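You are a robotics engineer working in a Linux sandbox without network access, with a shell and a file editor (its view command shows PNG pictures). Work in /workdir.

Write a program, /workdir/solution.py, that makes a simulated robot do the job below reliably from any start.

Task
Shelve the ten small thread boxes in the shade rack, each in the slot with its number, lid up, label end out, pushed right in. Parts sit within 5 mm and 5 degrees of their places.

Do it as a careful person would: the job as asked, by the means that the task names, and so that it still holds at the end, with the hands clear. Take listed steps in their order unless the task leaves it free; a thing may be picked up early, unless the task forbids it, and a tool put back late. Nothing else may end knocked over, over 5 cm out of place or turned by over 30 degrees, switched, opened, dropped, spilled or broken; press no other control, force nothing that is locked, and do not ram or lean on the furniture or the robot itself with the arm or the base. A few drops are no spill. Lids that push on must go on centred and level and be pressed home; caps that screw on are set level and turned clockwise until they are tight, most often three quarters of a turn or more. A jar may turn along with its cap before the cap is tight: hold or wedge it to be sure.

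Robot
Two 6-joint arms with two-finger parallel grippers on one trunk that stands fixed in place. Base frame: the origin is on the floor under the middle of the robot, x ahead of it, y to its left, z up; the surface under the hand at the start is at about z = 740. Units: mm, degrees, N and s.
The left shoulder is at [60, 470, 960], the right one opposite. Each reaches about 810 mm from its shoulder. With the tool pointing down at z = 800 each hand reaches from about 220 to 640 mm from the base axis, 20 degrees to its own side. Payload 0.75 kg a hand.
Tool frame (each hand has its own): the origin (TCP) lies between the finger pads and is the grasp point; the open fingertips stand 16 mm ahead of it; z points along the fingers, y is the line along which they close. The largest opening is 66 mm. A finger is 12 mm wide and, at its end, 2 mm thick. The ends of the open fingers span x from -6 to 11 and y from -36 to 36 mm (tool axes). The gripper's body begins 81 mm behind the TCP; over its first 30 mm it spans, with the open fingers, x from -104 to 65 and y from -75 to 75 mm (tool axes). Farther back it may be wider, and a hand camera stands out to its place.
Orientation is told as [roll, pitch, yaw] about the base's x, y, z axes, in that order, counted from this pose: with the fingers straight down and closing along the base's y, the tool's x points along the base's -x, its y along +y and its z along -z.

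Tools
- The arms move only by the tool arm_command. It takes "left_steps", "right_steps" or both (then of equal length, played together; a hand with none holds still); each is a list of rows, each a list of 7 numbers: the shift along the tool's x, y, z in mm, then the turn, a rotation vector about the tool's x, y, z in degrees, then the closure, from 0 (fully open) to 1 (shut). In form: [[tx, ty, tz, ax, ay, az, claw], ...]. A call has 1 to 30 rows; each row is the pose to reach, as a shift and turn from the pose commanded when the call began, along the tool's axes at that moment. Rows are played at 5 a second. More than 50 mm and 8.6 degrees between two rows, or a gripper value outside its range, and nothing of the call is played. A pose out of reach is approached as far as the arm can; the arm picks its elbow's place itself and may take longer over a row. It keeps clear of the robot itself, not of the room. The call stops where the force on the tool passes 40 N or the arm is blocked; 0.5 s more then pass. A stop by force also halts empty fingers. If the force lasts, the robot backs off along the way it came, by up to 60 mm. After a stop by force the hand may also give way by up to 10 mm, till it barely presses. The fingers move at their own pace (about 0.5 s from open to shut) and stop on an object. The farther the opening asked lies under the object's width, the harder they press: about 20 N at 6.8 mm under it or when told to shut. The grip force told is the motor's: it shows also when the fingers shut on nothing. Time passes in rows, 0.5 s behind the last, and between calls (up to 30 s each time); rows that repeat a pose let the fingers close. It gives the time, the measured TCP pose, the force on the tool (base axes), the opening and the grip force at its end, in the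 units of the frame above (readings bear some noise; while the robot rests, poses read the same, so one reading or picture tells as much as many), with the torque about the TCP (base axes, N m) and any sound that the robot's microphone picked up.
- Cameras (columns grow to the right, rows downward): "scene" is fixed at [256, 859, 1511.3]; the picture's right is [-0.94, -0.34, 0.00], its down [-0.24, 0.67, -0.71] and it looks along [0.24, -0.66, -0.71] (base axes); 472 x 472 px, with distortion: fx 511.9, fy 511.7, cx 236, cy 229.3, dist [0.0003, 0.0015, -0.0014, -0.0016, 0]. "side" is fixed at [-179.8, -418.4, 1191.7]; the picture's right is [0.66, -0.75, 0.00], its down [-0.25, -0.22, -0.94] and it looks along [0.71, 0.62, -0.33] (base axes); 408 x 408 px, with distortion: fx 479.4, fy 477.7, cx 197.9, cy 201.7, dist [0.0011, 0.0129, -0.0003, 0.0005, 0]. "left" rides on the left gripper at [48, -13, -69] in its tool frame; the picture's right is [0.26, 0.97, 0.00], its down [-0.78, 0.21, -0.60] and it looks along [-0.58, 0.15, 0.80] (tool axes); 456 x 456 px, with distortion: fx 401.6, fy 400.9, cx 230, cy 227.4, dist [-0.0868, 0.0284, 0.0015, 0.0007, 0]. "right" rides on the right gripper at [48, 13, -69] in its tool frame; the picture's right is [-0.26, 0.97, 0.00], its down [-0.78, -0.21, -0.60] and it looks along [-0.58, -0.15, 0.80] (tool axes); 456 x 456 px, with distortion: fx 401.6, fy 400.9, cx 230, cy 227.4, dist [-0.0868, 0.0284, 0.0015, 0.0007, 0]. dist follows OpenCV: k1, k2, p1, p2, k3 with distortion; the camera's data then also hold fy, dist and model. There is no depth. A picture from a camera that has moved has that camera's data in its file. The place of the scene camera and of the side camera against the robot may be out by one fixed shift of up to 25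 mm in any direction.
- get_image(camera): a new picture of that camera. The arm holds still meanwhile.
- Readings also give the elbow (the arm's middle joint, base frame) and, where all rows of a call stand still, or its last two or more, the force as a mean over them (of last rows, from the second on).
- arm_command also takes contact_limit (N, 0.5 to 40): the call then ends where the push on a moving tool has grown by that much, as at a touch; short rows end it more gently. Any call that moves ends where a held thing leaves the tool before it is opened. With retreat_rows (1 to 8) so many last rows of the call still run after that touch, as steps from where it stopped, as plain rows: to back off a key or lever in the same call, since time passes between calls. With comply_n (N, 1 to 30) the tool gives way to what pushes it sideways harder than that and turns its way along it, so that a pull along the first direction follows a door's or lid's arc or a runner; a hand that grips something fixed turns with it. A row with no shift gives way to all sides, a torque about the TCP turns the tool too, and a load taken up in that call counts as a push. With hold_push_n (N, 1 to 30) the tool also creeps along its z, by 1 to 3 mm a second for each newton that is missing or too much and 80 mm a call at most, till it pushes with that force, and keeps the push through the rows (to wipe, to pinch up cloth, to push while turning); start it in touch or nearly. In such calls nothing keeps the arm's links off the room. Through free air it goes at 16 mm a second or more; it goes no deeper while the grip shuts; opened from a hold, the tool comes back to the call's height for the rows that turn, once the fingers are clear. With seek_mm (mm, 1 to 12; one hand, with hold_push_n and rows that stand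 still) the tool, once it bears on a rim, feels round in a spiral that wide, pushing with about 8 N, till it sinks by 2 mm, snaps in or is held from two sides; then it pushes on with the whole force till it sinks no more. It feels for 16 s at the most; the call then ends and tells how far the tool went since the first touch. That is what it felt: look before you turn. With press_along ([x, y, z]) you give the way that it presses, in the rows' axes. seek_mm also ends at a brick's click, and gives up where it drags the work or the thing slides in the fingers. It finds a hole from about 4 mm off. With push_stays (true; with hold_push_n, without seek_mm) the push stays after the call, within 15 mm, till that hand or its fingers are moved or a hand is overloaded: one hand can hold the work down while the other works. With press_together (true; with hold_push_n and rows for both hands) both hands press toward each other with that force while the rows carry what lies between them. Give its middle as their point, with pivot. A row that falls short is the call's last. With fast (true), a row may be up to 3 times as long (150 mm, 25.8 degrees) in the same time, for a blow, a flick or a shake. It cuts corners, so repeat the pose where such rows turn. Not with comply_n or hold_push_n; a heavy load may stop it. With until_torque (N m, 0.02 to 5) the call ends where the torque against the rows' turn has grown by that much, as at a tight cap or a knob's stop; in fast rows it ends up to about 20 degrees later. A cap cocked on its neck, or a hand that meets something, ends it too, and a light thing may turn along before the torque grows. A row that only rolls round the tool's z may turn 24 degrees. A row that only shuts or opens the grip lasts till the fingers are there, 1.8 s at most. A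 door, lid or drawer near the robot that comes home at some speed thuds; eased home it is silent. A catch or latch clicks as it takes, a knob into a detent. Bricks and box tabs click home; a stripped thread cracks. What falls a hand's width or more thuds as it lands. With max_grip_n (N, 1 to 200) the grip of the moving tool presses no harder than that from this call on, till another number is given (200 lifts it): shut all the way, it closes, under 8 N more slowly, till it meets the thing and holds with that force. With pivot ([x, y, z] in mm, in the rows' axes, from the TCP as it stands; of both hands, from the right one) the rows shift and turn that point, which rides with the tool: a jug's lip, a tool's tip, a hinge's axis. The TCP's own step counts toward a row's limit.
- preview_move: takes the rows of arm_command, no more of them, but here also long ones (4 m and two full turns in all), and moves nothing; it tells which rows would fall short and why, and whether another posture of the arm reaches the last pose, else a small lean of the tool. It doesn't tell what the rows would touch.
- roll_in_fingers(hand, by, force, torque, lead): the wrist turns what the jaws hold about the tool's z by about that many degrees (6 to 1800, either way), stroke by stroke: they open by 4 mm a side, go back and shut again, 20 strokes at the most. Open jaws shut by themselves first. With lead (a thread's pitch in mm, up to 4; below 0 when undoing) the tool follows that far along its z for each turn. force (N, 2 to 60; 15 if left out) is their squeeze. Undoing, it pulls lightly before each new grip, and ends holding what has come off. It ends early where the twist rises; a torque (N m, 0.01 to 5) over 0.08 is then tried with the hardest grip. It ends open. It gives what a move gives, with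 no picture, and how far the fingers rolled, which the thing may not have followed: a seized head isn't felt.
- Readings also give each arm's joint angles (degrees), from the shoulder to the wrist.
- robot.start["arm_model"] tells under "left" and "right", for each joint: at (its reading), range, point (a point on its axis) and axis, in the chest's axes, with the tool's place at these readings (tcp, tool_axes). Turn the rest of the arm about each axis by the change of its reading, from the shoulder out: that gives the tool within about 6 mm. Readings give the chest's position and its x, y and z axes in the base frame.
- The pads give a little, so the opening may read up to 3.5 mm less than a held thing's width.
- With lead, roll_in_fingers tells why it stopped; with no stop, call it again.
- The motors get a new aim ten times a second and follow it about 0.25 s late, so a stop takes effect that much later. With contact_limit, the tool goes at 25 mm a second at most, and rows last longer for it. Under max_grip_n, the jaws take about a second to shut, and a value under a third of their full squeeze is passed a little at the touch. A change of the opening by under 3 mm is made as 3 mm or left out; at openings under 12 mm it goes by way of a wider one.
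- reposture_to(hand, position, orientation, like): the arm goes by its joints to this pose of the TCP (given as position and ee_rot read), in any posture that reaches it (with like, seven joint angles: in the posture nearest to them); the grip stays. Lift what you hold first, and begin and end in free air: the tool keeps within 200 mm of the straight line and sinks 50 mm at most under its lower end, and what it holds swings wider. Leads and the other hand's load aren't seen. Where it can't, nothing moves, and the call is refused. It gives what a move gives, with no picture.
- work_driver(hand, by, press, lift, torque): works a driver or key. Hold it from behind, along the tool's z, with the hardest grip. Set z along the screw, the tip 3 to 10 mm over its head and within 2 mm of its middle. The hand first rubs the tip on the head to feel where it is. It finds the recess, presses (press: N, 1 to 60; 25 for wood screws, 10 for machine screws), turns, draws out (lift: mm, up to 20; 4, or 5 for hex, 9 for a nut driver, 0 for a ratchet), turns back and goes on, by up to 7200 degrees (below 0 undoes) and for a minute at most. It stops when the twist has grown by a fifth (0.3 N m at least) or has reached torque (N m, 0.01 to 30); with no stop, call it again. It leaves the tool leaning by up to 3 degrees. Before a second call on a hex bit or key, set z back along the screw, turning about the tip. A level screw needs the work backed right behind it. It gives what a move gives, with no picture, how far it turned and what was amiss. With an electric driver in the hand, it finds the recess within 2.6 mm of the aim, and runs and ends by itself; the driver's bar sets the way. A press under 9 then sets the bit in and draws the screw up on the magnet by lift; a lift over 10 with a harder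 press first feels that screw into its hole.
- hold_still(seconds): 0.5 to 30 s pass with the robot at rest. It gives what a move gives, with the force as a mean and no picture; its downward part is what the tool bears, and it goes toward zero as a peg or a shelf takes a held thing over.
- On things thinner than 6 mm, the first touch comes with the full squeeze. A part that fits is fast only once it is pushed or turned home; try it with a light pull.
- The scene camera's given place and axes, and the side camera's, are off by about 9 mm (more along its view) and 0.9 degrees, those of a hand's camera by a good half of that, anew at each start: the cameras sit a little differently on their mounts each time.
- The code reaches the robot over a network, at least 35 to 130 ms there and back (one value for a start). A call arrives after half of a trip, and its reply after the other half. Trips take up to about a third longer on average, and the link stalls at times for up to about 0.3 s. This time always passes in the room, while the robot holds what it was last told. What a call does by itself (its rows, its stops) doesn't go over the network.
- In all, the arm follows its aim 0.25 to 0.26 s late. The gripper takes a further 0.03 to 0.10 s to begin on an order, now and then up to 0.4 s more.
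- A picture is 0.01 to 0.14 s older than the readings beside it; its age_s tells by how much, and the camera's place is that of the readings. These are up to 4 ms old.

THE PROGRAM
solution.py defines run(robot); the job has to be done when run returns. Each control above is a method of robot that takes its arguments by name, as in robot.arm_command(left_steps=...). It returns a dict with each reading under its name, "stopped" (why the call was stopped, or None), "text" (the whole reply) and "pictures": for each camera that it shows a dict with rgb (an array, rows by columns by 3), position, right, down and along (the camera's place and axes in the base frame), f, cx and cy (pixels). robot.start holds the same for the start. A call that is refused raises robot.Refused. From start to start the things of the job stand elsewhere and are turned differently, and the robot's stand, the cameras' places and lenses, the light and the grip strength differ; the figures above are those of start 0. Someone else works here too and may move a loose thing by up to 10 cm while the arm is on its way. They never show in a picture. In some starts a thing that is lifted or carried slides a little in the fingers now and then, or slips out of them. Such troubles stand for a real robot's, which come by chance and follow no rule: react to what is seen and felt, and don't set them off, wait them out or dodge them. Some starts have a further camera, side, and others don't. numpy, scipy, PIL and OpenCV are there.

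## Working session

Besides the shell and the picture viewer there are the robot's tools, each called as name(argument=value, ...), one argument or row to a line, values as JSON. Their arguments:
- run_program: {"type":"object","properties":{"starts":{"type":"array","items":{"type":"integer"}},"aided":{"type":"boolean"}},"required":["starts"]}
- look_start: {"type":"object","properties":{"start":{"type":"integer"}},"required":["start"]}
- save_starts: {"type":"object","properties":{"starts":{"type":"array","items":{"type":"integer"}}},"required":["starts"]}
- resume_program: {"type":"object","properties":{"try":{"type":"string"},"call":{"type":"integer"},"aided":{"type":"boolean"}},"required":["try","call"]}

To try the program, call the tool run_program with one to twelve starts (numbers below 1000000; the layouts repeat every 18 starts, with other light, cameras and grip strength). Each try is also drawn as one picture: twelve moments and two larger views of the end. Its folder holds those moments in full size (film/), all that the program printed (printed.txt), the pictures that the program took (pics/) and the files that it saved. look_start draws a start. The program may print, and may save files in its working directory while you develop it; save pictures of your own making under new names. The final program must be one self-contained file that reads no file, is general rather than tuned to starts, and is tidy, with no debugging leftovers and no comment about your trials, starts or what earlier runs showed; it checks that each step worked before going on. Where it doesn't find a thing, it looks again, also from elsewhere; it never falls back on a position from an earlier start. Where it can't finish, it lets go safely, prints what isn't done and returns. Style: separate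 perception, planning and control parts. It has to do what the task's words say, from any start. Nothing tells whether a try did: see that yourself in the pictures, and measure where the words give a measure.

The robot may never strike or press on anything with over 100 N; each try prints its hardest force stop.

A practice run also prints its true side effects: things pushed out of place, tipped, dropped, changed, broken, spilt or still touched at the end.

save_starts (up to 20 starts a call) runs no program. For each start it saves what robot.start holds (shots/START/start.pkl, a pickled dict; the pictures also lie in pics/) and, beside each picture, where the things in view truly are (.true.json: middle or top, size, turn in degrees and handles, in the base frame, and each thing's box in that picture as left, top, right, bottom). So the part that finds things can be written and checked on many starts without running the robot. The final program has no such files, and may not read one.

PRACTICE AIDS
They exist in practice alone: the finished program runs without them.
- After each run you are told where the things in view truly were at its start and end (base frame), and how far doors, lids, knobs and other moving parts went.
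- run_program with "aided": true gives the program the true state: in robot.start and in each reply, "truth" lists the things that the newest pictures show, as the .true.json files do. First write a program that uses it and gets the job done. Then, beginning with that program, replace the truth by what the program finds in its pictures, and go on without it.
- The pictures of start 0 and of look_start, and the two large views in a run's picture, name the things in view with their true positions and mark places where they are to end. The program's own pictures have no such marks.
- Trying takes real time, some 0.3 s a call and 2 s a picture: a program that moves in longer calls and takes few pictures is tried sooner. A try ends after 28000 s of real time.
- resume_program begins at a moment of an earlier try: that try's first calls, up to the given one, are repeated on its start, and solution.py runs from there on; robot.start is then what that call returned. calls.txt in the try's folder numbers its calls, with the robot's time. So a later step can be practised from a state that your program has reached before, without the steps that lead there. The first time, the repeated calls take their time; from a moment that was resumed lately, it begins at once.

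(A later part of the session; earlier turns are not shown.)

```bash
cd /workdir; cat dev/src/a_geometry.py dev/src/b_models.py
```

```text
"""Shelves ten thread boxes in the shade rack.

Parts: geometry and part models, perception, world state, planning, control and the task.
Units are mm, degrees, N and s. A pose is a 4 x 4 matrix; a twist is a shift and a rotation vector.
"""
import itertools
import math
from dataclasses import dataclass, field

import cv2
import numpy as np
from scipy.optimize import least_squares, linear_sum_assignment
from scipy.spatial.transform import Rotation

# ======================================================================================
# Geometry
# ======================================================================================

X, Y, Z = np.eye(3)
RAD = math.pi / 180


def frame(shift=(0, 0, 0), rotation=(0, 0, 0)):
    pose = np.eye(4)
    pose[:3, :3] = cv2.Rodrigues(np.asarray(rotation, float) * RAD)[0]
    pose[:3, 3] = shift
    return pose


def nudge(vector):
    return frame(vector[:3], vector[3:])


def twist(pose):
    return np.r_[pose[:3, 3], Rotation.from_matrix(pose[:3, :3]).as_rotvec(degrees=True)]


def inverse(pose):
    result = np.eye(4)
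    result[:3, :3] = pose[:3, :3].T
    result[:3, 3] = -pose[:3, :3].T @ pose[:3, 3]
    return result


def apply(pose, points):
    """Points carried by one pose, or by each of a stack of poses."""
    points = np.asarray(points, float)
    if pose.ndim == 3:
        return points @ pose[:, :3, :3].transpose(0, 2, 1) + pose[:, None, :3, 3]
    return points @ pose[:3, :3].T + pose[:3, 3]


def adjoint(pose):
    """Maps a small twist in the pose's own axes to the same motion in the outer axes."""
    rotation, (x, y, z) = pose[:3, :3], pose[:3, 3] * RAD
    lever = np.array([[0, -z, y], [z, 0, -x], [-y, x, 0]])
    return np.block([[rotation, lever @ rotation], [np.zeros((3, 3)), rotation]])


def blend(start, goal, share):
    return start @ nudge(twist(inverse(start) @ goal) * share)


def heading(pose):
    return math.degrees(math.atan2(pose[1, 0], pose[0, 0]))


def wrap(angle):
    return (angle + 180) % 360 - 180


def gap(first, second):
    return float(np.linalg.norm(first[:3, 3] - second[:3, 3]))


def spread(*sigmas):
    return np.diag(np.square(np.array(sigmas, float)))


@dataclass
class Block:
    """An oriented cuboid."""
    pose: np.ndarray
    half: np.ndarray

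    @staticmethod
    def between(pose, low, high):
        low, high = np.array(low, float), np.array(high, float)
        return Block(pose @ frame((low + high) / 2), (high - low) / 2)

    def distance(self, points):
        excess = np.abs(apply(inverse(self.pose), points.reshape(-1, 3))) - self.half
        outside = np.linalg.norm(np.maximum(excess, 0), axis=1)
        return (outside + np.minimum(excess.max(1), 0)).reshape(points.shape[:-1])

    def hides(self, eye, points):
        local = inverse(self.pose)
        eye = apply(local, eye)
        rays = apply(local, points) - eye
        rays[np.abs(rays) < 1e-9] = 1e-9
        near, far = (-self.half - eye) / rays, (self.half - eye) / rays
        enter, leave = np.minimum(near, far).max(1), np.maximum(near, far).min(1)
        return (enter < np.minimum(leave, 0.995)) & (leave > 0)


# ======================================================================================
# Part models
# ======================================================================================

BOARD_Z = 746.0

# Box axes: origin in the middle, x from the label end to the nose, z through the lid.
BOX_HALF = np.array([60.0, 25.0, 21.0])
OVAL_HALF = np.array([36.2, 17.15])
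BEVELLED_HALF = np.array([59.9, 24.7, 20.85])
LABEL_Y, LABEL_Z = (-20.25, 20.25), (-16.0, 12.4)

# Rack axes: origin under the middle, x into the slots, y to the left, z up.
SLOT_PITCH = 56.0
SHELF_FRONT = (-74.0, -48.9)
SHELF_TOP = (34.4, 100.4)
LIP_HEIGHT = 17.5
SEATED_X = 11.2
SLOTS = [(tier, column) for tier in (0, 1) for column in range(5)]

# Finger corners in tool axes, y counted outward from the inner face.
FINGER_CORNERS = np.array([[16.7, 17.5, -20], [9.2, 2.4, 16], [9.2, 0, 16], [-0.65, 0, 16], [-16.7, 4.4, -30]])


def slot_pose(slot):
    """The seated box in rack axes."""
    tier, column = slot
    return frame((SEATED_X, (2 - column) * SLOT_PITCH, SHELF_TOP[tier] + BOX_HALF[2]))


def stroke(start, end, bright, faces, count, signed=True):
    """Samples of a straight edge: point, way to its brighter side, tangent, two face normals, sign flag."""
    start, end = np.asarray(start, float), np.asarray(end, float)
    points = start + np.linspace(0.12, 0.88, count)[:, None] * (end - start)
    rest = np.r_[bright, (end - start) / np.linalg.norm(end - start), faces[0], faces[-1], signed]
    return np.hstack([points, np.tile(rest, (count, 1))])


def panel(origin, first, first_span, second, second_span, face, bright_inside, count):
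    """The four edges of a printed rectangle."""
    sign, edges = (1 if bright_inside else -1), []
    for u, u_span, v, v_span in ((first, first_span, second, second_span), (second, second_span, first, first_span)):
        for level, inward in zip(v_span, (v, -v)):
            base = origin + level * v
            edges.append(stroke(base + u_span[0] * u, base + u_span[1] * u, sign * inward, [face], count))
    return np.vstack(edges)


def slot_origin(slot):
    tier, column = slot
    return np.array([SHELF_FRONT[tier], (2 - column) * SLOT_PITCH, SHELF_TOP[tier]])


def slot_edges(slot):
    """The printed labels on top and in front of a slot."""
    origin = slot_origin(slot)
    edges = [panel(origin, X, (3.15, 23.35), Y, (-24, 24), Z, True, 6),
             panel(origin, X, (5.6, 20.9), Y, (7, 20.95), Z, False, 3),
             panel(origin, Z, (-14.5, -3.5), Y, (7, 20.95), -X, False, 4),
             stroke(origin - 33 * Y - Z, origin + 33 * Y - Z, -Z, [-X], 6)]
    if slot[0] == 1:
        edges.append(stroke(origin - 33 * Y - 17.25 * Z, origin + 33 * Y - 17.25 * Z, Z, [-X], 6))
    return np.vstack(edges)


def oval_edges(count=56):
    angle = np.arange(count) * 2 * math.pi / count
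    cos, sin, zero = np.cos(angle), np.sin(angle), np.zeros(count)
    tangent = np.c_[-OVAL_HALF[0] * sin, OVAL_HALF[1] * cos, zero]
    tangent /= np.linalg.norm(tangent, axis=1)[:, None]
    points = np.c_[OVAL_HALF[0] * cos, OVAL_HALF[1] * sin, zero + BOX_HALF[2]]
    return np.c_[points, np.cross(Z, tangent), tangent, np.tile(np.r_[Z, Z, 1], (count, 1))]


def outline_edges():
    edges = []
    for along, u, v in ((X, Y, Z), (Y, Z, X), (Z, X, Y)):
        for s, t in itertools.product((-1, 1), repeat=2):
            middle, reach = (s * u + t * v) * BEVELLED_HALF, along * BOX_HALF
            count = 14 if along is X else 7
            edges.append(stroke(middle - reach, middle + reach, s * u + t * v, [s * u, t * v], count, signed=False))
    return np.vstack(edges)


def finger_corners(opening, side):
    return (FINGER_CORNERS + Y * opening / 2) * (1, side, 1)


def finger_edges(opening):
    """The fingers' outline as the hand's camera sees it."""
    edges = []
    for side in (-1, 1):
        root_near, tip_near, tip_inner, tip_far, root_far = finger_corners(opening, side)
        edges += [stroke(tip_near, root_near, X + side * Y, [np.zeros(3)], 20),
                  stroke(tip_inner, tip_far, Z - side * Y, [np.zeros(3)], 8),
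                  stroke(tip_far, root_far, -X - side * Y, [np.zeros(3)], 20)]
    return np.vstack(edges)


def grid(*axes):
    return np.array(list(itertools.product(*axes)), float)


RACK_EDGES = np.vstack([slot_edges(slot) for slot in SLOTS])
OVAL_EDGES = oval_edges()
LABEL_EDGES = panel(-BOX_HALF[0] * X, Y, LABEL_Y, Z, LABEL_Z, -X, True, 10)
BOX_EDGES = np.vstack([OVAL_EDGES, LABEL_EDGES, outline_edges()])
OVAL, LABEL = slice(0, len(OVAL_EDGES)), slice(len(OVAL_EDGES), len(OVAL_EDGES) + len(LABEL_EDGES))
PRINT, OUTLINE = slice(0, LABEL.stop), slice(LABEL.stop, None)
HALF_TURN = frame(rotation=(0, 0, 180))


def rack_solids(rack):
    """The shelves and side walls, a little undersize, as things that hide others."""
    spans = [((-73.3, -139, 18), (74, 139, 33.7)), ((-48.2, -139, 83.5), (74, 139, 99.7)),
             ((-33, 141, 0), (74, 144, 135)), ((-33, -144, 0), (74, -141, 135))]
    return [Block.between(rack, *span) for span in spans]


def rack_bulk(rack):
    """The room that the rack takes when it is full."""
    return [Block.between(rack, (SHELF_FRONT[0], -146, 0), (74, 146, SHELF_TOP[0])),
            Block.between(rack, (SHELF_FRONT[1], -146, 0), (74, 146, 150))]


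def keep_outs(rack):
    """The board, what stands behind and beside it, and the robot's own stand."""
    base = np.eye(4)
    return [Block.between(rack, (-900, -900, -200), (900, 900, 0)),
            Block.between(rack, (100, -215, 0), (500, 215, 150)),
            Block.between(rack, (135, -1200, 0), (500, 1200, 270)),
            Block.between(rack, (-260, 425, 0), (500, 900, 95)),
            Block.between(rack, (-260, -900, 0), (500, -540, 130)),
            Block.between(base, (-400, -700, 0), (185, 700, 850)),
            Block.between(base, (-100, 380, 0), (150, 560, 1010)),
            Block.between(base, (-100, -560, 0), (150, -380, 1010))]


def shell(low, high, spacing):
    """Points on the faces of a cuboid."""
    points = grid(*[np.linspace(a, b, int((b - a) / spacing) + 2) for a, b in zip(low, high)])
    return points[(np.isclose(points, low) | np.isclose(points, high)).any(1)]


def finger_points(opening):
    """Points on both fingers in tool axes, tips first."""
    points = []
    for z in (16, 9, 2, -6, -15, -25, -36, -48, -62):
        rise = min(16 - z, 64)
        points.append(grid(np.linspace(-0.7 - 0.38 * rise, 9.2 + 0.28 * rise, 2 + rise // 14),
                           np.outer((-1, 1), opening / 2 + np.array([0, 2.4 + 0.43 * rise])).ravel(), (z,)))
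    return np.vstack(points)


TIP_COUNT = 16
HAND_POINTS = np.vstack([shell((-18, -76, -97), (33, 76, -72), 30), shell((35, -35, -88), (70, 35, -65), 36),
                         shell((-108, -32, -145), (-55, 32, -103), 33), shell((-34, -34, -240), (34, 34, -110), 50)])
BOX_POINTS = shell(-BOX_HALF, BOX_HALF, 26)
DOWN = frame(rotation=(0, 180, 0))


class Chain:
    """An arm's six turning joints: base, shoulder, elbow, forearm roll, wrist pitch, wrist roll."""

    def __init__(self, start, side):
        model = start["arm_model"][side]
        points = np.array(model["point"])
        upper = points[3] - points[1]
        self.shoulder = points[1] + start["chest position"]
        self.upper, self.forearm = np.linalg.norm(upper), np.linalg.norm(points[5] - points[3])
        self.hand = np.linalg.norm(model["tcp"] - points[5])
        bend = math.acos(upper @ (points[5] - points[3]) / self.upper / self.forearm)
        self.crook = model["at"][3] * RAD - bend
        self.low, self.high = np.delete(model["range"], 2, axis=0).T + np.array([[3], [-3]])
        self.low[2], self.high[2], self.low[4] = 26, 162, 10

    def forward(self, joints):
        base, shoulder, elbow, roll, pitch, spin = joints
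        upper = frame(self.shoulder, Z * base) @ frame(rotation=Y * (shoulder + self.crook / RAD))
        forearm = upper @ frame(Z * self.upper, Y * (elbow - self.crook / RAD))
        return forearm @ frame(Z * self.forearm, Z * roll) @ frame(rotation=Y * pitch) @ frame(Z * self.hand, Z * spin)

    def solve(self, poses):
        """Joint angles for one pose or a stack of poses; NaN where out of reach."""
        x, y, z = np.moveaxis(poses[..., :3, 3] - poses[..., :3, 2] * self.hand - self.shoulder, -1, 0)
        square, a, b = x * x + y * y + z * z, self.upper, self.forearm
        with np.errstate(invalid="ignore"):
            shoulder = np.arctan2(np.hypot(x, y), z) - np.arccos((a * a + square - b * b) / (2 * a * np.sqrt(square)))
            elbow = np.arccos((square - a * a - b * b) / (2 * a * b))
        base, slope = np.arctan2(y, x), shoulder + elbow
        outward = np.stack([np.cos(base), np.sin(base), 0 * base], -1)
        along = outward * np.sin(slope)[..., None] + Z * np.cos(slope)[..., None]
        across = np.cross(Z, outward)
        wrist = np.stack([np.cross(across, along), across, along], -2) @ poses[..., :3, :3]
        return np.stack([base, shoulder - self.crook, elbow + self.crook,
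                         np.arctan2(wrist[..., 1, 2], wrist[..., 0, 2]), np.arccos(np.clip(wrist[..., 2, 2], -1, 1)),
                         np.arctan2(wrist[..., 2, 1], -wrist[..., 2, 0])], -1) / RAD

    def margin(self, joints):
        """Degrees left to the nearest joint limit or stretched posture; below zero if there are none."""
        return np.nan_to_num(np.minimum(joints - self.low, self.high - joints).min(-1), nan=-99.0)
```

```bash
cd /workdir; cat dev/src/c_vision.py
```

```text
# ======================================================================================
# Perception: pictures in, poses in the camera's axes out
# ======================================================================================

CREAM = np.array([1.0, 0.88, 0.66], np.float32)


def sample(image, pixels):
    flat = np.asarray(pixels, np.float32).reshape(-1, 2)
    if not len(flat):
        return np.zeros(np.shape(pixels)[:-1] + image.shape[2:], np.float32)
    grid = np.resize(flat, (-(-len(flat) // 256), 256, 2))
    values = cv2.remap(image, grid, None, cv2.INTER_LINEAR, borderMode=cv2.BORDER_REPLICATE)
    return values.reshape((-1,) + image.shape[2:])[:len(flat)].reshape(np.shape(pixels)[:-1] + image.shape[2:])


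class View:
    """One picture with its lens, and what stands in the way of its sight."""

    def __init__(self, picture):
        self.rgb = np.asarray(picture["rgb"], np.float32)
        self.pale = (self.rgb / CREAM).min(2)
        self.focal = np.array([picture["f"], picture.get("fy", picture["f"])], float)
        self.centre = np.array([picture["cx"], picture["cy"]], float)
        self.lens = np.asarray(picture.get("dist", np.zeros(5)), float)
        self.told = frame(picture["position"])
        axes = np.array([picture["right"], picture["down"], picture["along"]]).T
        self.told[:3, :3] = Rotation.from_matrix(axes).as_matrix()
        self.free = np.zeros(self.pale.shape, np.float32)
        self.free[3:-3, 3:-3] = 1

    def pixels(self, points):
        depth = np.maximum(points[..., 2], 1.0)
        x, y = (np.clip(points[..., axis] / depth, -1.6, 1.6) for axis in (0, 1))
        k1, k2, p1, p2, k3 = self.lens
        r2 = x * x + y * y
        radial = 1 + r2 * (k1 + r2 * (k2 + r2 * k3))
        bent = (x * radial + 2 * p1 * x * y + p2 * (r2 + 2 * x * x),
                y * radial + 2 * p2 * x * y + p1 * (r2 + 2 * y * y))
        return np.stack(bent, -1) * self.focal + self.centre

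    def rays(self, pixels):
        matrix = np.array([[self.focal[0], 0, self.centre[0]], [0, self.focal[1], self.centre[1]], [0, 0, 1]])
        flat = cv2.undistortPoints(np.asarray(pixels, float).reshape(-1, 1, 2), matrix, self.lens)[:, 0]
        return np.c_[flat, np.ones(len(flat))]

    def mask_fingers(self, tool, opening):
        for side in (-1, 1):
            root_near, tip_near, tip_inner, tip_far, root_far = finger_corners(opening, side)
            ends = [tip_near + (root_near - tip_near) * 1.6, tip_far + (root_far - tip_far) * 1.4]
            behind = ends[1] + (25, side * 25, 0)
            outline = self.pixels(apply(tool, [ends[0], tip_near, tip_inner, tip_far, ends[1], behind]))
            hull = cv2.convexHull(np.round(outline).astype(np.int32))
            cv2.fillConvexPoly(self.free, hull, 0)
            cv2.polylines(self.free, [hull], True, 0, 7)

    def shows(self, points, blocks=()):
        """Which points, in the camera's axes, are in plain sight."""
        seen = (points[:, 2] > 15) & (sample(self.free, self.pixels(points)) > 0.99)
        for block in blocks:
            seen &= ~block.hides(np.zeros(3), points)
        return seen

    def colour(self, points, blocks=()):
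        """The median colour of the visible points, or None if too few show."""
        points = points[self.shows(points, blocks)]
        return np.median(sample(self.rgb, self.pixels(points)), axis=0) if len(points) >= 4 else None


@dataclass
class Fit:
    pose: np.ndarray
    information: np.ndarray
    expected: np.ndarray
    found: np.ndarray
    label_evidence: float = 0.0

    def share(self, part=slice(None), least=1):
        """How many of the edge samples that should show were found."""
        return self.found[part].sum() / max(self.expected[part].sum(), least)

    def turned(self):
        """The same sighting of a box, with its ends swapped."""
        swap = adjoint(HALF_TURN)
        return Fit(self.pose @ HALF_TURN, swap @ self.information @ swap, self.expected, self.found,
                   -self.label_evidence)

    def merit(self):
        return 2 * int(self.found.sum()) - int(self.expected.sum())


def project_edges(view, pose, edges, blocks):
    """Pixels, normals toward the brighter side and visibility of edge samples."""
    points = apply(pose, edges[:, :3])
    pixels = view.pixels(points)
    tangent = view.pixels(apply(pose, edges[:, :3] + 0.2 * edges[:, 6:9])) - pixels
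    bright = view.pixels(apply(pose, edges[:, :3] + 0.2 * edges[:, 3:6])) - pixels
    normals = np.c_[-tangent[:, 1], tangent[:, 0]] / (np.linalg.norm(tangent, axis=1)[:, None] + 1e-9)
    normals[(normals * bright).sum(1) < 0] *= -1
    sight = inverse(pose)[:3, 3] - edges[:, :3]
    sight /= np.linalg.norm(sight, axis=1)[:, None]
    facing = np.maximum((sight * edges[:, 9:12]).sum(1), (sight * edges[:, 12:15]).sum(1)) > 0.13
    return pixels, normals, (facing | ~edges[:, 9:12].any(1)) & view.shows(points, blocks)


def search_edges(view, pixels, normals, signed, radius):
    """The offset of the best edge along each normal, and whether there is one."""
    steps = np.arange(-radius - 1.5, radius + 1.6, 0.5)
    line = pixels[:, None] + steps[None, :, None] * normals[:, None]
    across = np.c_[-normals[:, 1], normals[:, 0]][:, None]
    colours = sum(sample(view.rgb, line + k * across) for k in (-1, 0, 1)) / 3
    pale = (colours / CREAM).min(2)
    rise = np.where(signed[:, None], pale[:, 4:] - pale[:, :-4], np.abs(colours[:, 4:] - colours[:, :-4]).max(2))
    steps, rows = steps[2:-2], np.arange(len(pixels))
    best = 1 + np.argmax(rise[:, 1:-1] * (1 - 0.5 * (steps[1:-1] / radius) ** 2), axis=1)
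    before, peak, after = rise[rows, best - 1], rise[rows, best], rise[rows, best + 1]
    clear = (peak >= np.maximum(before, after)) & (peak > 3.5 + 0.08 * pale[rows, best + 2])
    return steps[best] + 0.25 * (before - after) / np.minimum(before - 2 * peak + after, -1e-6), clear


def align(view, pose, edges, prior, covariance, radii, blocks=()):
    """Pulls a model's edges onto the picture's, held near the prior pose by its covariance."""
    stiffness, signed = np.linalg.inv(covariance), edges[:, 15] > 0
    information, found, expected = np.zeros((6, 6)), np.zeros(len(edges), bool), np.zeros(len(edges), bool)
    for radius in radii:
        pixels, normals, expected = project_edges(view, pose, edges, blocks)
        offsets, clear = search_edges(view, pixels[expected], normals[expected], signed[expected], radius)
        used = np.flatnonzero(expected)[clear]
        found = np.zeros(len(edges), bool)
        if len(used) < 6:
            return Fit(pose, np.zeros((6, 6)), expected, found)
        model, normals = edges[used, :3], normals[used]
        targets = pixels[used] + offsets[clear, None] * normals
        for step in range(4):
            points = apply(pose, model)
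            misses = ((targets - view.pixels(points)) * normals).sum(1)
            slope = normals * view.focal / points[:, 2:]
            slope = np.c_[slope, -(slope * points[:, :2]).sum(1) / points[:, 2]] @ pose[:3, :3]
            jacobian = np.c_[slope, np.cross(model, slope) * RAD]
            noise = np.where(signed[used], 0.7, 0.9 + 0.4 * view.focal[0] / points[:, 2])
            scale = np.maximum(noise, radius / (2 + 1.5 * step))
            weights = 1 / (noise * (1 + (misses / scale) ** 2)) ** 2
            information = jacobian.T @ (jacobian * weights[:, None])
            pull = jacobian.T @ (weights * misses) + stiffness @ twist(inverse(pose) @ prior)
            pose = pose @ nudge(np.linalg.solve(information + stiffness, pull))
        found[used[np.abs(misses) < 1.6 * noise]] = True
    return Fit(pose, information, expected, found)


def slide_onto_edges(view, guesses, edges, reach, blocks=()):
    """Turns the line of sight, by up to reach pixels, to where one of the guessed poses meets the most edges."""
    smooth = cv2.GaussianBlur(view.pale, (0, 0), 1.5)
    gradient = np.dstack([cv2.Sobel(smooth, -1, 1, 0), cv2.Sobel(smooth, -1, 0, 1)]) / 8
    gradient /= np.linalg.norm(gradient, axis=2, keepdims=True) + 3
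    gradient = np.pad(gradient, ((reach, reach), (reach, reach), (0, 0)))
    best_score, best_pose, size = 0.0, guesses[0], 2 * reach + 1
    for guess in guesses:
        pixels, normals, seen = project_edges(view, guess, edges, blocks)
        scores = np.zeros((size, size), np.float32)
        for (column, row), normal in zip(np.round(pixels[seen]).astype(int), normals[seen].astype(np.float32)):
            scores += gradient[row:row + size, column:column + size] @ normal
        row, column = np.unravel_index(scores.argmax(), scores.shape)
        if scores[row, column] > best_score:
            middle = pixels[seen].mean(0)
            old, new = view.rays([middle, middle + (column - reach, row - reach)])
            axis = np.cross(old / np.linalg.norm(old), new / np.linalg.norm(new))
            best_score, best_pose = scores[row, column], frame(rotation=axis / RAD) @ guess
    return best_pose


def camera_spread(pose, shift, turn):
    """The covariance, in a thing's axes, that comes of not knowing where the camera is."""
    mapping = adjoint(inverse(pose))
    return mapping @ spread(*[shift] * 3, *[turn] * 3) @ mapping.T


def fit_fingers(view, tool, opening):
    """The tool's pose as the camera sees it."""
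    edges = finger_edges(opening)
    fits = []
    for depth in range(-18, 19, 4):
        guesses = [frame((x, y, depth)) @ tool for x, y in itertools.product((-8, 0, 8), repeat=2)]
        pose = slide_onto_edges(view, guesses, edges, 28)
        fits.append(align(view, pose, edges, tool, camera_spread(tool, 5.0, 0.4), (12, 8, 5, 3, 2, 2)))
    return max(fits, key=lambda fit: fit.share(least=50))


def find_ovals(view, camera):
    """Rough poses, in the base frame, of the boxes whose lid shows its whole oval."""
    smooth = cv2.GaussianBlur(view.pale, (0, 0), 0.7)
    poses = []
    for level in np.geomspace(70, 245, 16):
        contours, _ = cv2.findContours((smooth > level).astype(np.uint8), cv2.RETR_LIST, cv2.CHAIN_APPROX_NONE)
        for contour in contours:
            if len(contour) < 50 or cv2.contourArea(contour, oriented=True) > -150:
                continue
            pose = oval_pose(view.rays(contour) @ camera[:3, :3].T, camera[:3, 3])
            if pose is not None:
                poses.append(pose)
    groups = []
    for pose in poses:
        sight = (pose[:3, 3] - camera[:3, 3]) / gap(pose, camera)
        group = next((members for way, members in groups if np.linalg.norm(way - sight) < 0.04), None)
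        groups.append((sight, [pose])) if group is None else group.append(pose)
    return [members[len(members) // 2] for _, members in groups]


def oval_pose(rays, eye):
    """The level box whose oval has this outline, if there is one."""
    if rays[:, 2].max() > -0.2:
        return None
    ground = rays[:, :2] / -rays[:, 2:]
    middle, axes, angle = cv2.fitEllipse((ground * 1000).astype(np.float32))
    middle, axes = np.array(middle) / 1000, np.array(axes) / 2000
    if not 1.65 < axes[1] / max(axes[0], 1e-6) < 2.7:
        return None
    local = (ground - middle) @ frame(rotation=(0, 0, angle))[:2, :2] / axes
    if np.quantile(np.abs(np.linalg.norm(local, axis=1) - 1), 0.9) > 0.085:
        return None
    depth = math.sqrt(OVAL_HALF.prod() / axes.prod())
    height = eye[2] - depth - BOX_HALF[2]
    if not -45 < height - BOARD_Z < 200:
        return None
    return frame((*(eye[:2] + middle * depth), height), (0, 0, wrap(angle + 90)))


def search_reach(view, pose, points, covariance):
    """How many pixels from their expected places these points of a thing may show."""
    pixels = view.pixels(apply(pose, points))
    factor = np.linalg.cholesky(covariance + 1e-6 * np.eye(6))
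    variance = sum(((view.pixels(apply(pose @ nudge(step), points)) - pixels) ** 2).sum(1) for step in factor.T)
    return int(np.clip(2.5 * math.sqrt(np.median(variance)) + 3, 5, 45))


def track(view, guess, covariance, guide, edges, blocks):
    """Fits a model near its expected pose; the guide edges, which are the clearest, lead the way."""
    seen = project_edges(view, guess, guide, blocks)[2]
    if seen.sum() < 18:
        return None
    leeway = 4 * covariance + spread(1.5, 1.5, 1.5, 0.7, 0.7, 0.7)
    pose = slide_onto_edges(view, [guess], guide, search_reach(view, guess, guide[seen, :3], covariance), blocks)
    pose = align(view, pose, guide, guess, leeway, (9, 6, 4), blocks).pose
    return align(view, pose, edges, guess, leeway, (6, 4, 3, 2), blocks)


def track_rack(view, guess, covariance, blocks):
    fit = track(view, guess, covariance, RACK_EDGES, RACK_EDGES, blocks)
    return fit if fit and fit.share(least=30) > 0.55 else None


def judge_box(fit):
    """Passes a fit that rests on enough of the box's print, and notes whether the label end is borne out."""
    if fit is None or max(fit.share(OVAL, 22), fit.share(LABEL, 22)) < 0.65 or fit.share(OUTLINE, 10) < 0.3:
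        return None
    if fit.expected[LABEL].sum() >= 20:
        fit.label_evidence = fit.share(LABEL) - 0.4
    return fit


def track_box(view, guess, covariance, blocks):
    return judge_box(track(view, guess, covariance, BOX_EDGES[PRINT], BOX_EDGES, blocks))


def fit_new_box(view, guess):
    leeway = spread(10, 10, 15, 6, 6, 6)
    pose = align(view, guess, OVAL_EDGES, guess, leeway, (4, 3, 2)).pose
    if lettering_bias(view, pose) < 0:
        pose, guess = pose @ HALF_TURN, guess @ HALF_TURN
    return judge_box(align(view, pose, BOX_EDGES, guess, leeway, (7, 5, 3, 2)))


def fit_held_box(view, tool, held, blocks):
    """Finds the box between the fingers, where it may have slid and swung since it was last seen."""
    mapping = adjoint(inverse(held))
    covariance = mapping @ spread(3, 0.7, 3, 0.7, 2.5, 1.2) @ mapping.T
    fit = track_box(view, tool @ held, covariance, blocks)
    if fit and fit.share(PRINT) > 0.8:
        return fit
    guesses = [tool @ frame((x, 0, z), Y * swing) @ held
               for x, z, swing in grid((-12, 0, 12), (-6, 0, 6, 12), range(-30, 31, 6))]
    guess = slide_onto_edges(view, guesses, BOX_EDGES[PRINT], 24, blocks)
    return max(filter(None, (fit, track_box(view, guess, covariance, blocks))), key=Fit.merit, default=None)


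def find_rack(view, camera):
    """Looks for the upper row of labels in a plan view. Gives the fit, and whether it is sure to the slot."""
    cell, corner = 2.0, camera[:2, 3] - 600
    points = np.c_[corner + grid(range(600), range(600)) * cell, np.full(360000, BOARD_Z + SHELF_TOP[1])]
    points = apply(inverse(camera), points)
    seen = view.shows(points).reshape(600, 600).astype(np.float32)
    plan = np.log(sample(view.rgb.min(2), view.pixels(points)) + 20).reshape(600, 600)
    plan = seen * (plan - cv2.blur(plan * seen, (25, 25)) / (cv2.blur(seen, (25, 25)) + 1e-3))
    middle = frame((SHELF_FRONT[1] + 13.25, 0, SHELF_TOP[1]))
    matches = []
    scales = 1 + np.arange(-24, 25, 8) / (camera[2, 3] - BOARD_Z - SHELF_TOP[1])
    for yaw, scale in itertools.product(range(-32, 33, 4), scales):
        x, y = (grid(range(-55, 56), range(-85, 86)) * cell / scale @ frame(rotation=(0, 0, yaw))[:2, :2]).T
        strip = (np.abs(x) < 14) & (np.abs(y) < 2.5 * SLOT_PITCH + 8)
        label = (np.abs(x) < 10) & (np.abs(y) < 2.5 * SLOT_PITCH) & (np.abs((y + 28) % SLOT_PITCH - 28) < 24)
        pattern = (label - strip * label.sum() / strip.sum()).reshape(111, 171).astype(np.float32)
        scores = cv2.filter2D(plan, -1, pattern) / scale
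        place = corner + cell * np.array(np.unravel_index(scores.argmax(), scores.shape))
        place = camera[:3, 3] + (np.r_[place, BOARD_Z + SHELF_TOP[1]] - camera[:3, 3]) / scale
        matches.append((scores.max(), inverse(camera) @ frame(place, (0, 0, yaw)) @ inverse(middle)))
    matches.sort(key=lambda match: -match[0])
    guesses = [match @ middle @ frame(rotation=turn) @ inverse(middle)
               for _, match in matches[:12] for turn in grid((-4, 0, 4), (-4, 0, 4), (-1.5, 1.5))]
    pose = slide_onto_edges(view, guesses, RACK_EDGES[::2], 28)
    leeway = spread(20, 20, 20, 5, 5, 5)
    pose = align(view, pose, RACK_EDGES, pose, leeway, (10, 8, 6, 4, 3)).pose
    shifted = [pose @ frame(Y * SLOT_PITCH * step) for step in range(-3, 4)]
    fits = sorted((align(view, pose, RACK_EDGES, pose, leeway, (6, 4, 3, 2, 2)) for pose in shifted),
                  key=Fit.merit, reverse=True)
    if fits[0].share(least=300) < 0.55:
        return None, False
    return fits[0], fits[0].merit() > fits[1].merit() + 40 and fits[0].expected.mean() > 0.85


def tint(view, pose, coloured, neutral, blocks):
    """A print's colour against the pale print beside it, as logarithms; light and camera cancel."""
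    colours = [view.colour(apply(pose, points), blocks) for points in (coloured, neutral)]
    return None if colours[0] is None or colours[1] is None else np.log((colours[0] + 8) / (colours[1] + 8))


def swatch_tint(view, rack, slot, blocks=()):
    coloured = grid((10, 13, 16), (11, 14, 17), (0,))
    neutral = np.vstack([grid((9, 13, 17), (4.5,), (0,)), grid((13,), (-21.5,), (0,))])
    return tint(view, rack @ frame(slot_origin(slot)), coloured, neutral, blocks)


def lid_tint(view, pose, blocks=()):
    coloured = grid((-32, -27, -22, 22, 27, 32), (-19.5, -17.5, 17.5, 19.5), BOX_HALF[2:])
    neutral = np.vstack([grid((-16, -8, 0, 8, 16), (-11.5, 11.5), BOX_HALF[2:]), grid((-30, 30), (0,), BOX_HALF[2:])])
    return tint(view, pose, coloured, neutral, blocks)


def lettering_bias(view, pose, blocks=()):
    """Above zero if the name's tall letters lie toward the label end, as they do on a box."""
    points = grid(np.arange(-24, 24.1, 0.75), np.arange(-8.5, 8.6, 0.5), BOX_HALF[2:])
    if not view.shows(apply(pose, points), blocks).all():
        return 0.0
    shade = sample(view.rgb[..., 0], view.pixels(apply(pose, points))).reshape(65, 35)
    ink = np.clip(0.93 - shade / (np.quantile(shade, 0.85, axis=1)[:, None] + 1), 0, None).ravel()
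    weight = ink * np.clip(np.abs(points[:, 1]) - 2.5, 0, 3)
    return float(-(weight * np.sign(points[:, 0])).sum() / (weight.sum() + 5))
```

```bash
cd /workdir; cat dev/src/d_world.py
```

```text
# ======================================================================================
# World state: what the pictures so far say about the arms, the rack and the boxes
# ======================================================================================

SIDES = ("left", "right")
RACK = "rack"
FULL_OPENING = 66.0

# An arm's error terms: joint offsets, sag under its own weight, shift of its base, twist of its flange,
# and a twist that holds only near the present posture.
OFFSETS, SAG, BASE, FLANGE, LOCAL = slice(0, 6), slice(6, 9), slice(9, 12), slice(12, 18), slice(18, 24)
ARM_SIGMAS = np.array([1, 1.2, 1.2, 2.5, 2.5, 2.5] + [0.5] * 3 + [3] * 3 + [1.5] * 3 + [0.5] * 3
                      + [0.7] * 3 + [0.18] * 3)
ON_BOARD = spread(80, 80, 0.4, 0.2, 0.2, 30)
ANYHOW = spread(80, 80, 80, 30, 30, 30)
MODEL_NOISE = spread(0.25, 0.25, 0.25, 0.15, 0.15, 0.15)
GATE = 30.0


def tool_reading(reply, side):
    pose = frame(reply[side + "_position"])
    pose[:3, :3] = Rotation.from_euler("xyz", reply[side + "_ee_rot"], degrees=True).as_matrix()
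    return pose @ DOWN


def level(pose, height):
    return frame((*pose[:2, 3], height), Z * heading(pose))


class Estimate:
    """A Kalman filter over both arms' errors and the poses of the rack and the boxes."""

    def __init__(self, start):
        self.chains = {side: Chain(start, side) for side in SIDES}
        self.errors = {side: np.zeros(24) for side in SIDES}
        self.mounts, self.poses = {}, {}
        self.span = {side: slice(24 * index, 24 * index + 24) for index, side in enumerate(SIDES)}
        self.span.update({name: slice(48 + 6 * index, 54 + 6 * index) for index, name in enumerate([RACK] + SLOTS)})
        self.covariance = spread(*ARM_SIGMAS, *ARM_SIGMAS, *np.zeros(66))

    @staticmethod
    def flex(joints, errors):
        upper, forearm = np.sin(joints[..., 1] * RAD), np.sin((joints[..., 1] + joints[..., 2]) * RAD)
        hand = np.sin((joints[..., 1] + joints[..., 2] + joints[..., 4]) * RAD)
        flex = np.zeros(joints.shape)
        flex[..., [1, 2, 4]] = np.stack([upper + 0.6 * forearm - 1.1, forearm - 0.8, hand], -1) * errors[SAG]
        return flex + errors[OFFSETS]

    def tool(self, side, joints, errors=None):
        """Where the tool truly is at these joint readings."""
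        errors = self.errors[side] if errors is None else errors
        pose = self.chains[side].forward(joints + self.flex(joints, errors))
        return frame(errors[BASE]) @ pose @ nudge(errors[FLANGE] + errors[LOCAL])

    def camera(self, side, joints, errors=None):
        return self.tool(side, joints, errors) @ self.mounts[side]

    def joints(self, side, poses):
        """The joint readings at which the tool truly has these poses."""
        errors = self.errors[side]
        true = self.chains[side].solve(frame(-errors[BASE]) @ poses @ inverse(nudge(errors[FLANGE] + errors[LOCAL])))
        return true - self.flex(true - self.flex(true, errors), errors)

    def margin(self, side, poses):
        return self.chains[side].margin(self.joints(side, poses))

    def forget_posture(self, side, travel):
        """Lets the local error fade as the joints move away."""
        keep, index = math.exp(-travel / 15), np.arange(len(self.covariance))[self.span[side]][LOCAL]
        self.errors[side][LOCAL] *= keep
        self.covariance[index] *= keep
        self.covariance[:, index] *= keep
        self.covariance[index, index] += ARM_SIGMAS[LOCAL] ** 2 * (1 - keep ** 2) + (ARM_SIGMAS[LOCAL] / 6) ** 2

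    def put(self, name, pose, covariance):
        span = self.span[name]
        self.poses[name] = pose
        self.covariance[span] = self.covariance[:, span] = 0
        self.covariance[span, span] = covariance

    def loosen(self, name, covariance):
        self.covariance[self.span[name], self.span[name]] += covariance

    def predict(self, side, joints, name):
        """A thing's pose in the camera's axes, and how it depends on the filter's state."""
        pose, errors = self.poses[name], self.errors[side]
        seen = inverse(self.camera(side, joints)) @ pose
        jacobian = np.zeros((6, len(self.covariance)))
        for column, step in enumerate(np.eye(24) * 1e-3, self.span[side].start):
            change = inverse(self.camera(side, joints, errors + step) @ seen) @ pose
            jacobian[:, column] = np.r_[change[:3, 3], change[[2, 0, 1], [1, 2, 0]] / RAD] / 1e-3
        jacobian[:, self.span[name]] = np.kron(np.eye(2), pose[:3, :3].T)
        return seen, jacobian

    def expect(self, side, joints, name):
        seen, jacobian = self.predict(side, joints, name)
        return seen, jacobian @ self.covariance @ jacobian.T

    def update(self, side, joints, name, fit):
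        """Takes in a sighting, unless it contradicts what is known."""
        before = dict(self.errors), dict(self.poses)
        change = np.zeros(len(self.covariance))
        for _ in range(3):
            seen, jacobian = self.predict(side, joints, name)
            miss = twist(inverse(seen) @ fit.pose) + jacobian @ change
            cross = self.covariance @ jacobian.T
            weight = np.linalg.solve(np.eye(6) + fit.information @ (MODEL_NOISE + jacobian @ cross), fit.information)
            change = cross @ weight @ miss
            self.errors = {key: errors + change[self.span[key]] for key, errors in before[0].items()}
            self.poses = {key: self.moved(pose, change[self.span[key]]) for key, pose in before[1].items()}
        if miss @ weight @ miss > GATE:
            self.errors, self.poses = before
            return False
        self.covariance -= cross @ weight @ cross.T
        self.covariance = (self.covariance + self.covariance.T) / 2
        return True

    @staticmethod
    def moved(pose, change):
        return frame(pose[:3, 3] + change[:3], change[3:]) @ frame(-pose[:3, 3]) @ pose


@dataclass
class Load:
    """A box in a hand; its pose is in tool axes."""
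    side: str
    slot: tuple
    pose: np.ndarray
    measured: bool = False


class World:
    """Boxes go by the slot that they belong in."""

    def __init__(self, start):
        self.estimate = Estimate(start)
        self.told_mounts, self.last_joints = {}, {}
        self.finger_share = dict.fromkeys(SIDES, 0.0)
        self.swatches = {slot: [] for slot in SLOTS}
        self.lettering = dict.fromkeys(SLOTS, 0.0)
        self.missing = set(SLOTS)
        self.in_sight = {}
        self.rack_sure = False
        self.load = None

    @property
    def rack(self):
        return self.estimate.poses.get(RACK)

    def pose(self, slot):
        return self.estimate.poses[slot]

    def lying(self):
        held = self.load and self.load.slot
        return [slot for slot in SLOTS if slot not in self.missing and slot != held]

    def blocks(self, without=None):
        return [Block(self.pose(slot), BOX_HALF) for slot in self.lying() if slot != without]

    def offset(self, slot):
        """The box's twist from its place in the rack."""
        return twist(inverse(self.rack @ slot_pose(slot)) @ self.pose(slot))

    def in_lane(self, slot):
        """Whether the box rests on its shelf, lined up with its slot."""
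        x, y, z, roll, pitch, yaw = self.offset(slot)
        return (slot not in self.missing and SHELF_FRONT[slot[0]] - SEATED_X < x < 10
                and abs(y) < 7 and abs(z) < 4 and max(abs(roll), abs(pitch)) < 5 and abs(yaw) < 9)

    def seated(self, slot):
        return self.in_lane(slot) and self.offset(slot)[0] > -2.2

    def release(self, tool):
        load, self.load = self.load, None
        self.estimate.put(load.slot, tool @ load.pose, spread(4, 4, 4, 3, 3, 3))

    def lose(self, tool):
        self.missing.add(self.load.slot)
        self.release(tool)

    def learn_mount(self, side, reply, picture):
        """Needs a picture taken at rest, with the readings that go with it."""
        self.told_mounts[side] = inverse(tool_reading(reply, side)) @ View(picture).told
        self.estimate.mounts[side] = self.told_mounts[side]

    def observe(self, side, picture, opening):
        """Takes in a hand camera's picture and gives the joint readings at which it was taken."""
        view, estimate = View(picture), self.estimate
        joints = estimate.chains[side].solve(view.told @ inverse(self.told_mounts[side]))
        estimate.forget_posture(side, np.abs(joints - self.last_joints.get(side, joints)).max())
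        self.last_joints[side] = joints
        if self.rack is None or self.finger_share[side] < 0.7 and opening > 60:
            self.see_fingers(side, view, opening)
        view.mask_fingers(inverse(estimate.mounts[side]), opening)
        self.in_sight = {}
        if self.load and self.load.side == side:
            self.see_load(side, view)
        self.see_rack(side, view)
        if all(self.swatches.values()):
            self.see_boxes(side, view)
        return joints

    def cover(self, side, without=None):
        """What may hide things from the camera, in its axes."""
        blocks = self.blocks(without) + rack_solids(self.rack)
        to_camera = inverse(self.estimate.camera(side, self.last_joints[side]))
        blocks = [Block(to_camera @ block.pose, block.half) for block in blocks]
        if self.load and self.load.side == side and self.load.slot != without:
            blocks.append(Block(inverse(self.estimate.mounts[side]) @ self.load.pose, BOX_HALF + 1.5))
        return blocks

    def see_fingers(self, side, view, opening):
        fit = fit_fingers(view, inverse(self.told_mounts[side]), opening)
        if fit.share(least=50) > max(0.6, self.finger_share[side]):
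            self.finger_share[side] = fit.share(least=50)
            self.estimate.mounts[side] = inverse(fit.pose)

    def see_load(self, side, view):
        mount = self.estimate.mounts[side]
        fit = fit_held_box(view, inverse(mount), self.load.pose, self.cover(side, self.load.slot))
        self.load.measured = fit is not None
        if fit:
            self.load.pose = mount @ fit.pose
            self.in_sight[self.load.slot] = fit

    def see_rack(self, side, view):
        estimate, joints = self.estimate, self.last_joints[side]
        if not self.rack_sure:
            camera = estimate.camera(side, joints)
            fit, self.rack_sure = find_rack(view, camera)
            if fit is None or self.rack is not None and not self.rack_sure:
                return
            estimate.put(RACK, level(camera @ fit.pose, BOARD_Z), spread(80, 80, 0.1, 0.05, 0.05, 30))
            if not self.rack_sure:
                return
        else:
            guess, covariance = estimate.expect(side, joints, RACK)
            fit = track_rack(view, guess, covariance, self.cover(side))
        if fit and estimate.update(side, joints, RACK, fit):
            self.in_sight[RACK] = fit
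            blocks = self.cover(side)
            for slot, tints in self.swatches.items():
                colour = swatch_tint(view, fit.pose, slot, blocks) if len(tints) < 5 else None
                if colour is not None:
                    tints.append(colour)

    def identify(self, colour):
        """The slot whose swatch has the lid's colour, if one clearly has."""
        if colour is None:
            return None
        misses = np.array([colour + np.log(CREAM) - np.median(self.swatches[slot], axis=0) for slot in SLOTS])
        distances = np.linalg.norm(misses - 0.5 * misses.mean(1, keepdims=True), axis=1)
        best, second = np.argsort(distances)[:2]
        return SLOTS[best] if distances[best] < min(0.35, 0.7 * distances[second]) else None

    def see_boxes(self, side, view):
        estimate, joints = self.estimate, self.last_joints[side]
        held = self.load and self.load.slot
        camera = estimate.camera(side, joints)
        for pose in find_ovals(view, camera):
            fit = fit_new_box(view, inverse(camera) @ pose)
            slot = fit and self.identify(lid_tint(view, fit.pose))
            if slot and slot != held and slot not in self.in_sight:
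                self.take_sighting(side, view, slot, fit)
        for slot in SLOTS:
            if slot in estimate.poses and slot != held and slot not in self.in_sight:
                guess, covariance = estimate.expect(side, joints, slot)
                blocks = self.cover(side, slot)
                fit = track_box(view, guess, covariance, blocks)
                if fit and self.identify(lid_tint(view, fit.pose, blocks)) in (slot, None):
                    self.take_sighting(side, view, slot, fit)
                elif project_edges(view, guess, OVAL_EDGES, blocks)[2].mean() > 0.8 and not self.seated(slot):
                    self.missing.add(slot)

    def take_sighting(self, side, view, slot, fit):
        estimate, joints = self.estimate, self.last_joints[side]
        known = slot in estimate.poses
        if known and (estimate.camera(side, joints) @ fit.pose)[:3, 0] @ self.pose(slot)[:3, 0] < 0:
            fit = fit.turned()
        if not (known and estimate.update(side, joints, slot, fit)):
            pose = estimate.camera(side, joints) @ fit.pose
            if not (known and gap(pose, self.pose(slot)) < 15):
                self.lettering[slot] = 0.0
            estimate.put(slot, level(pose, BOARD_Z + BOX_HALF[2]), ON_BOARD)
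            if not estimate.update(side, joints, slot, fit):
                estimate.put(slot, pose, ANYHOW)
                estimate.update(side, joints, slot, fit)
        self.lettering[slot] += lettering_bias(view, fit.pose, self.cover(side, slot)) + fit.label_evidence
        if self.lettering[slot] < 0:
            self.lettering[slot] *= -1
            estimate.poses[slot], fit = self.pose(slot) @ HALF_TURN, fit.turned()
        self.missing.discard(slot)
        self.in_sight[slot] = fit
```

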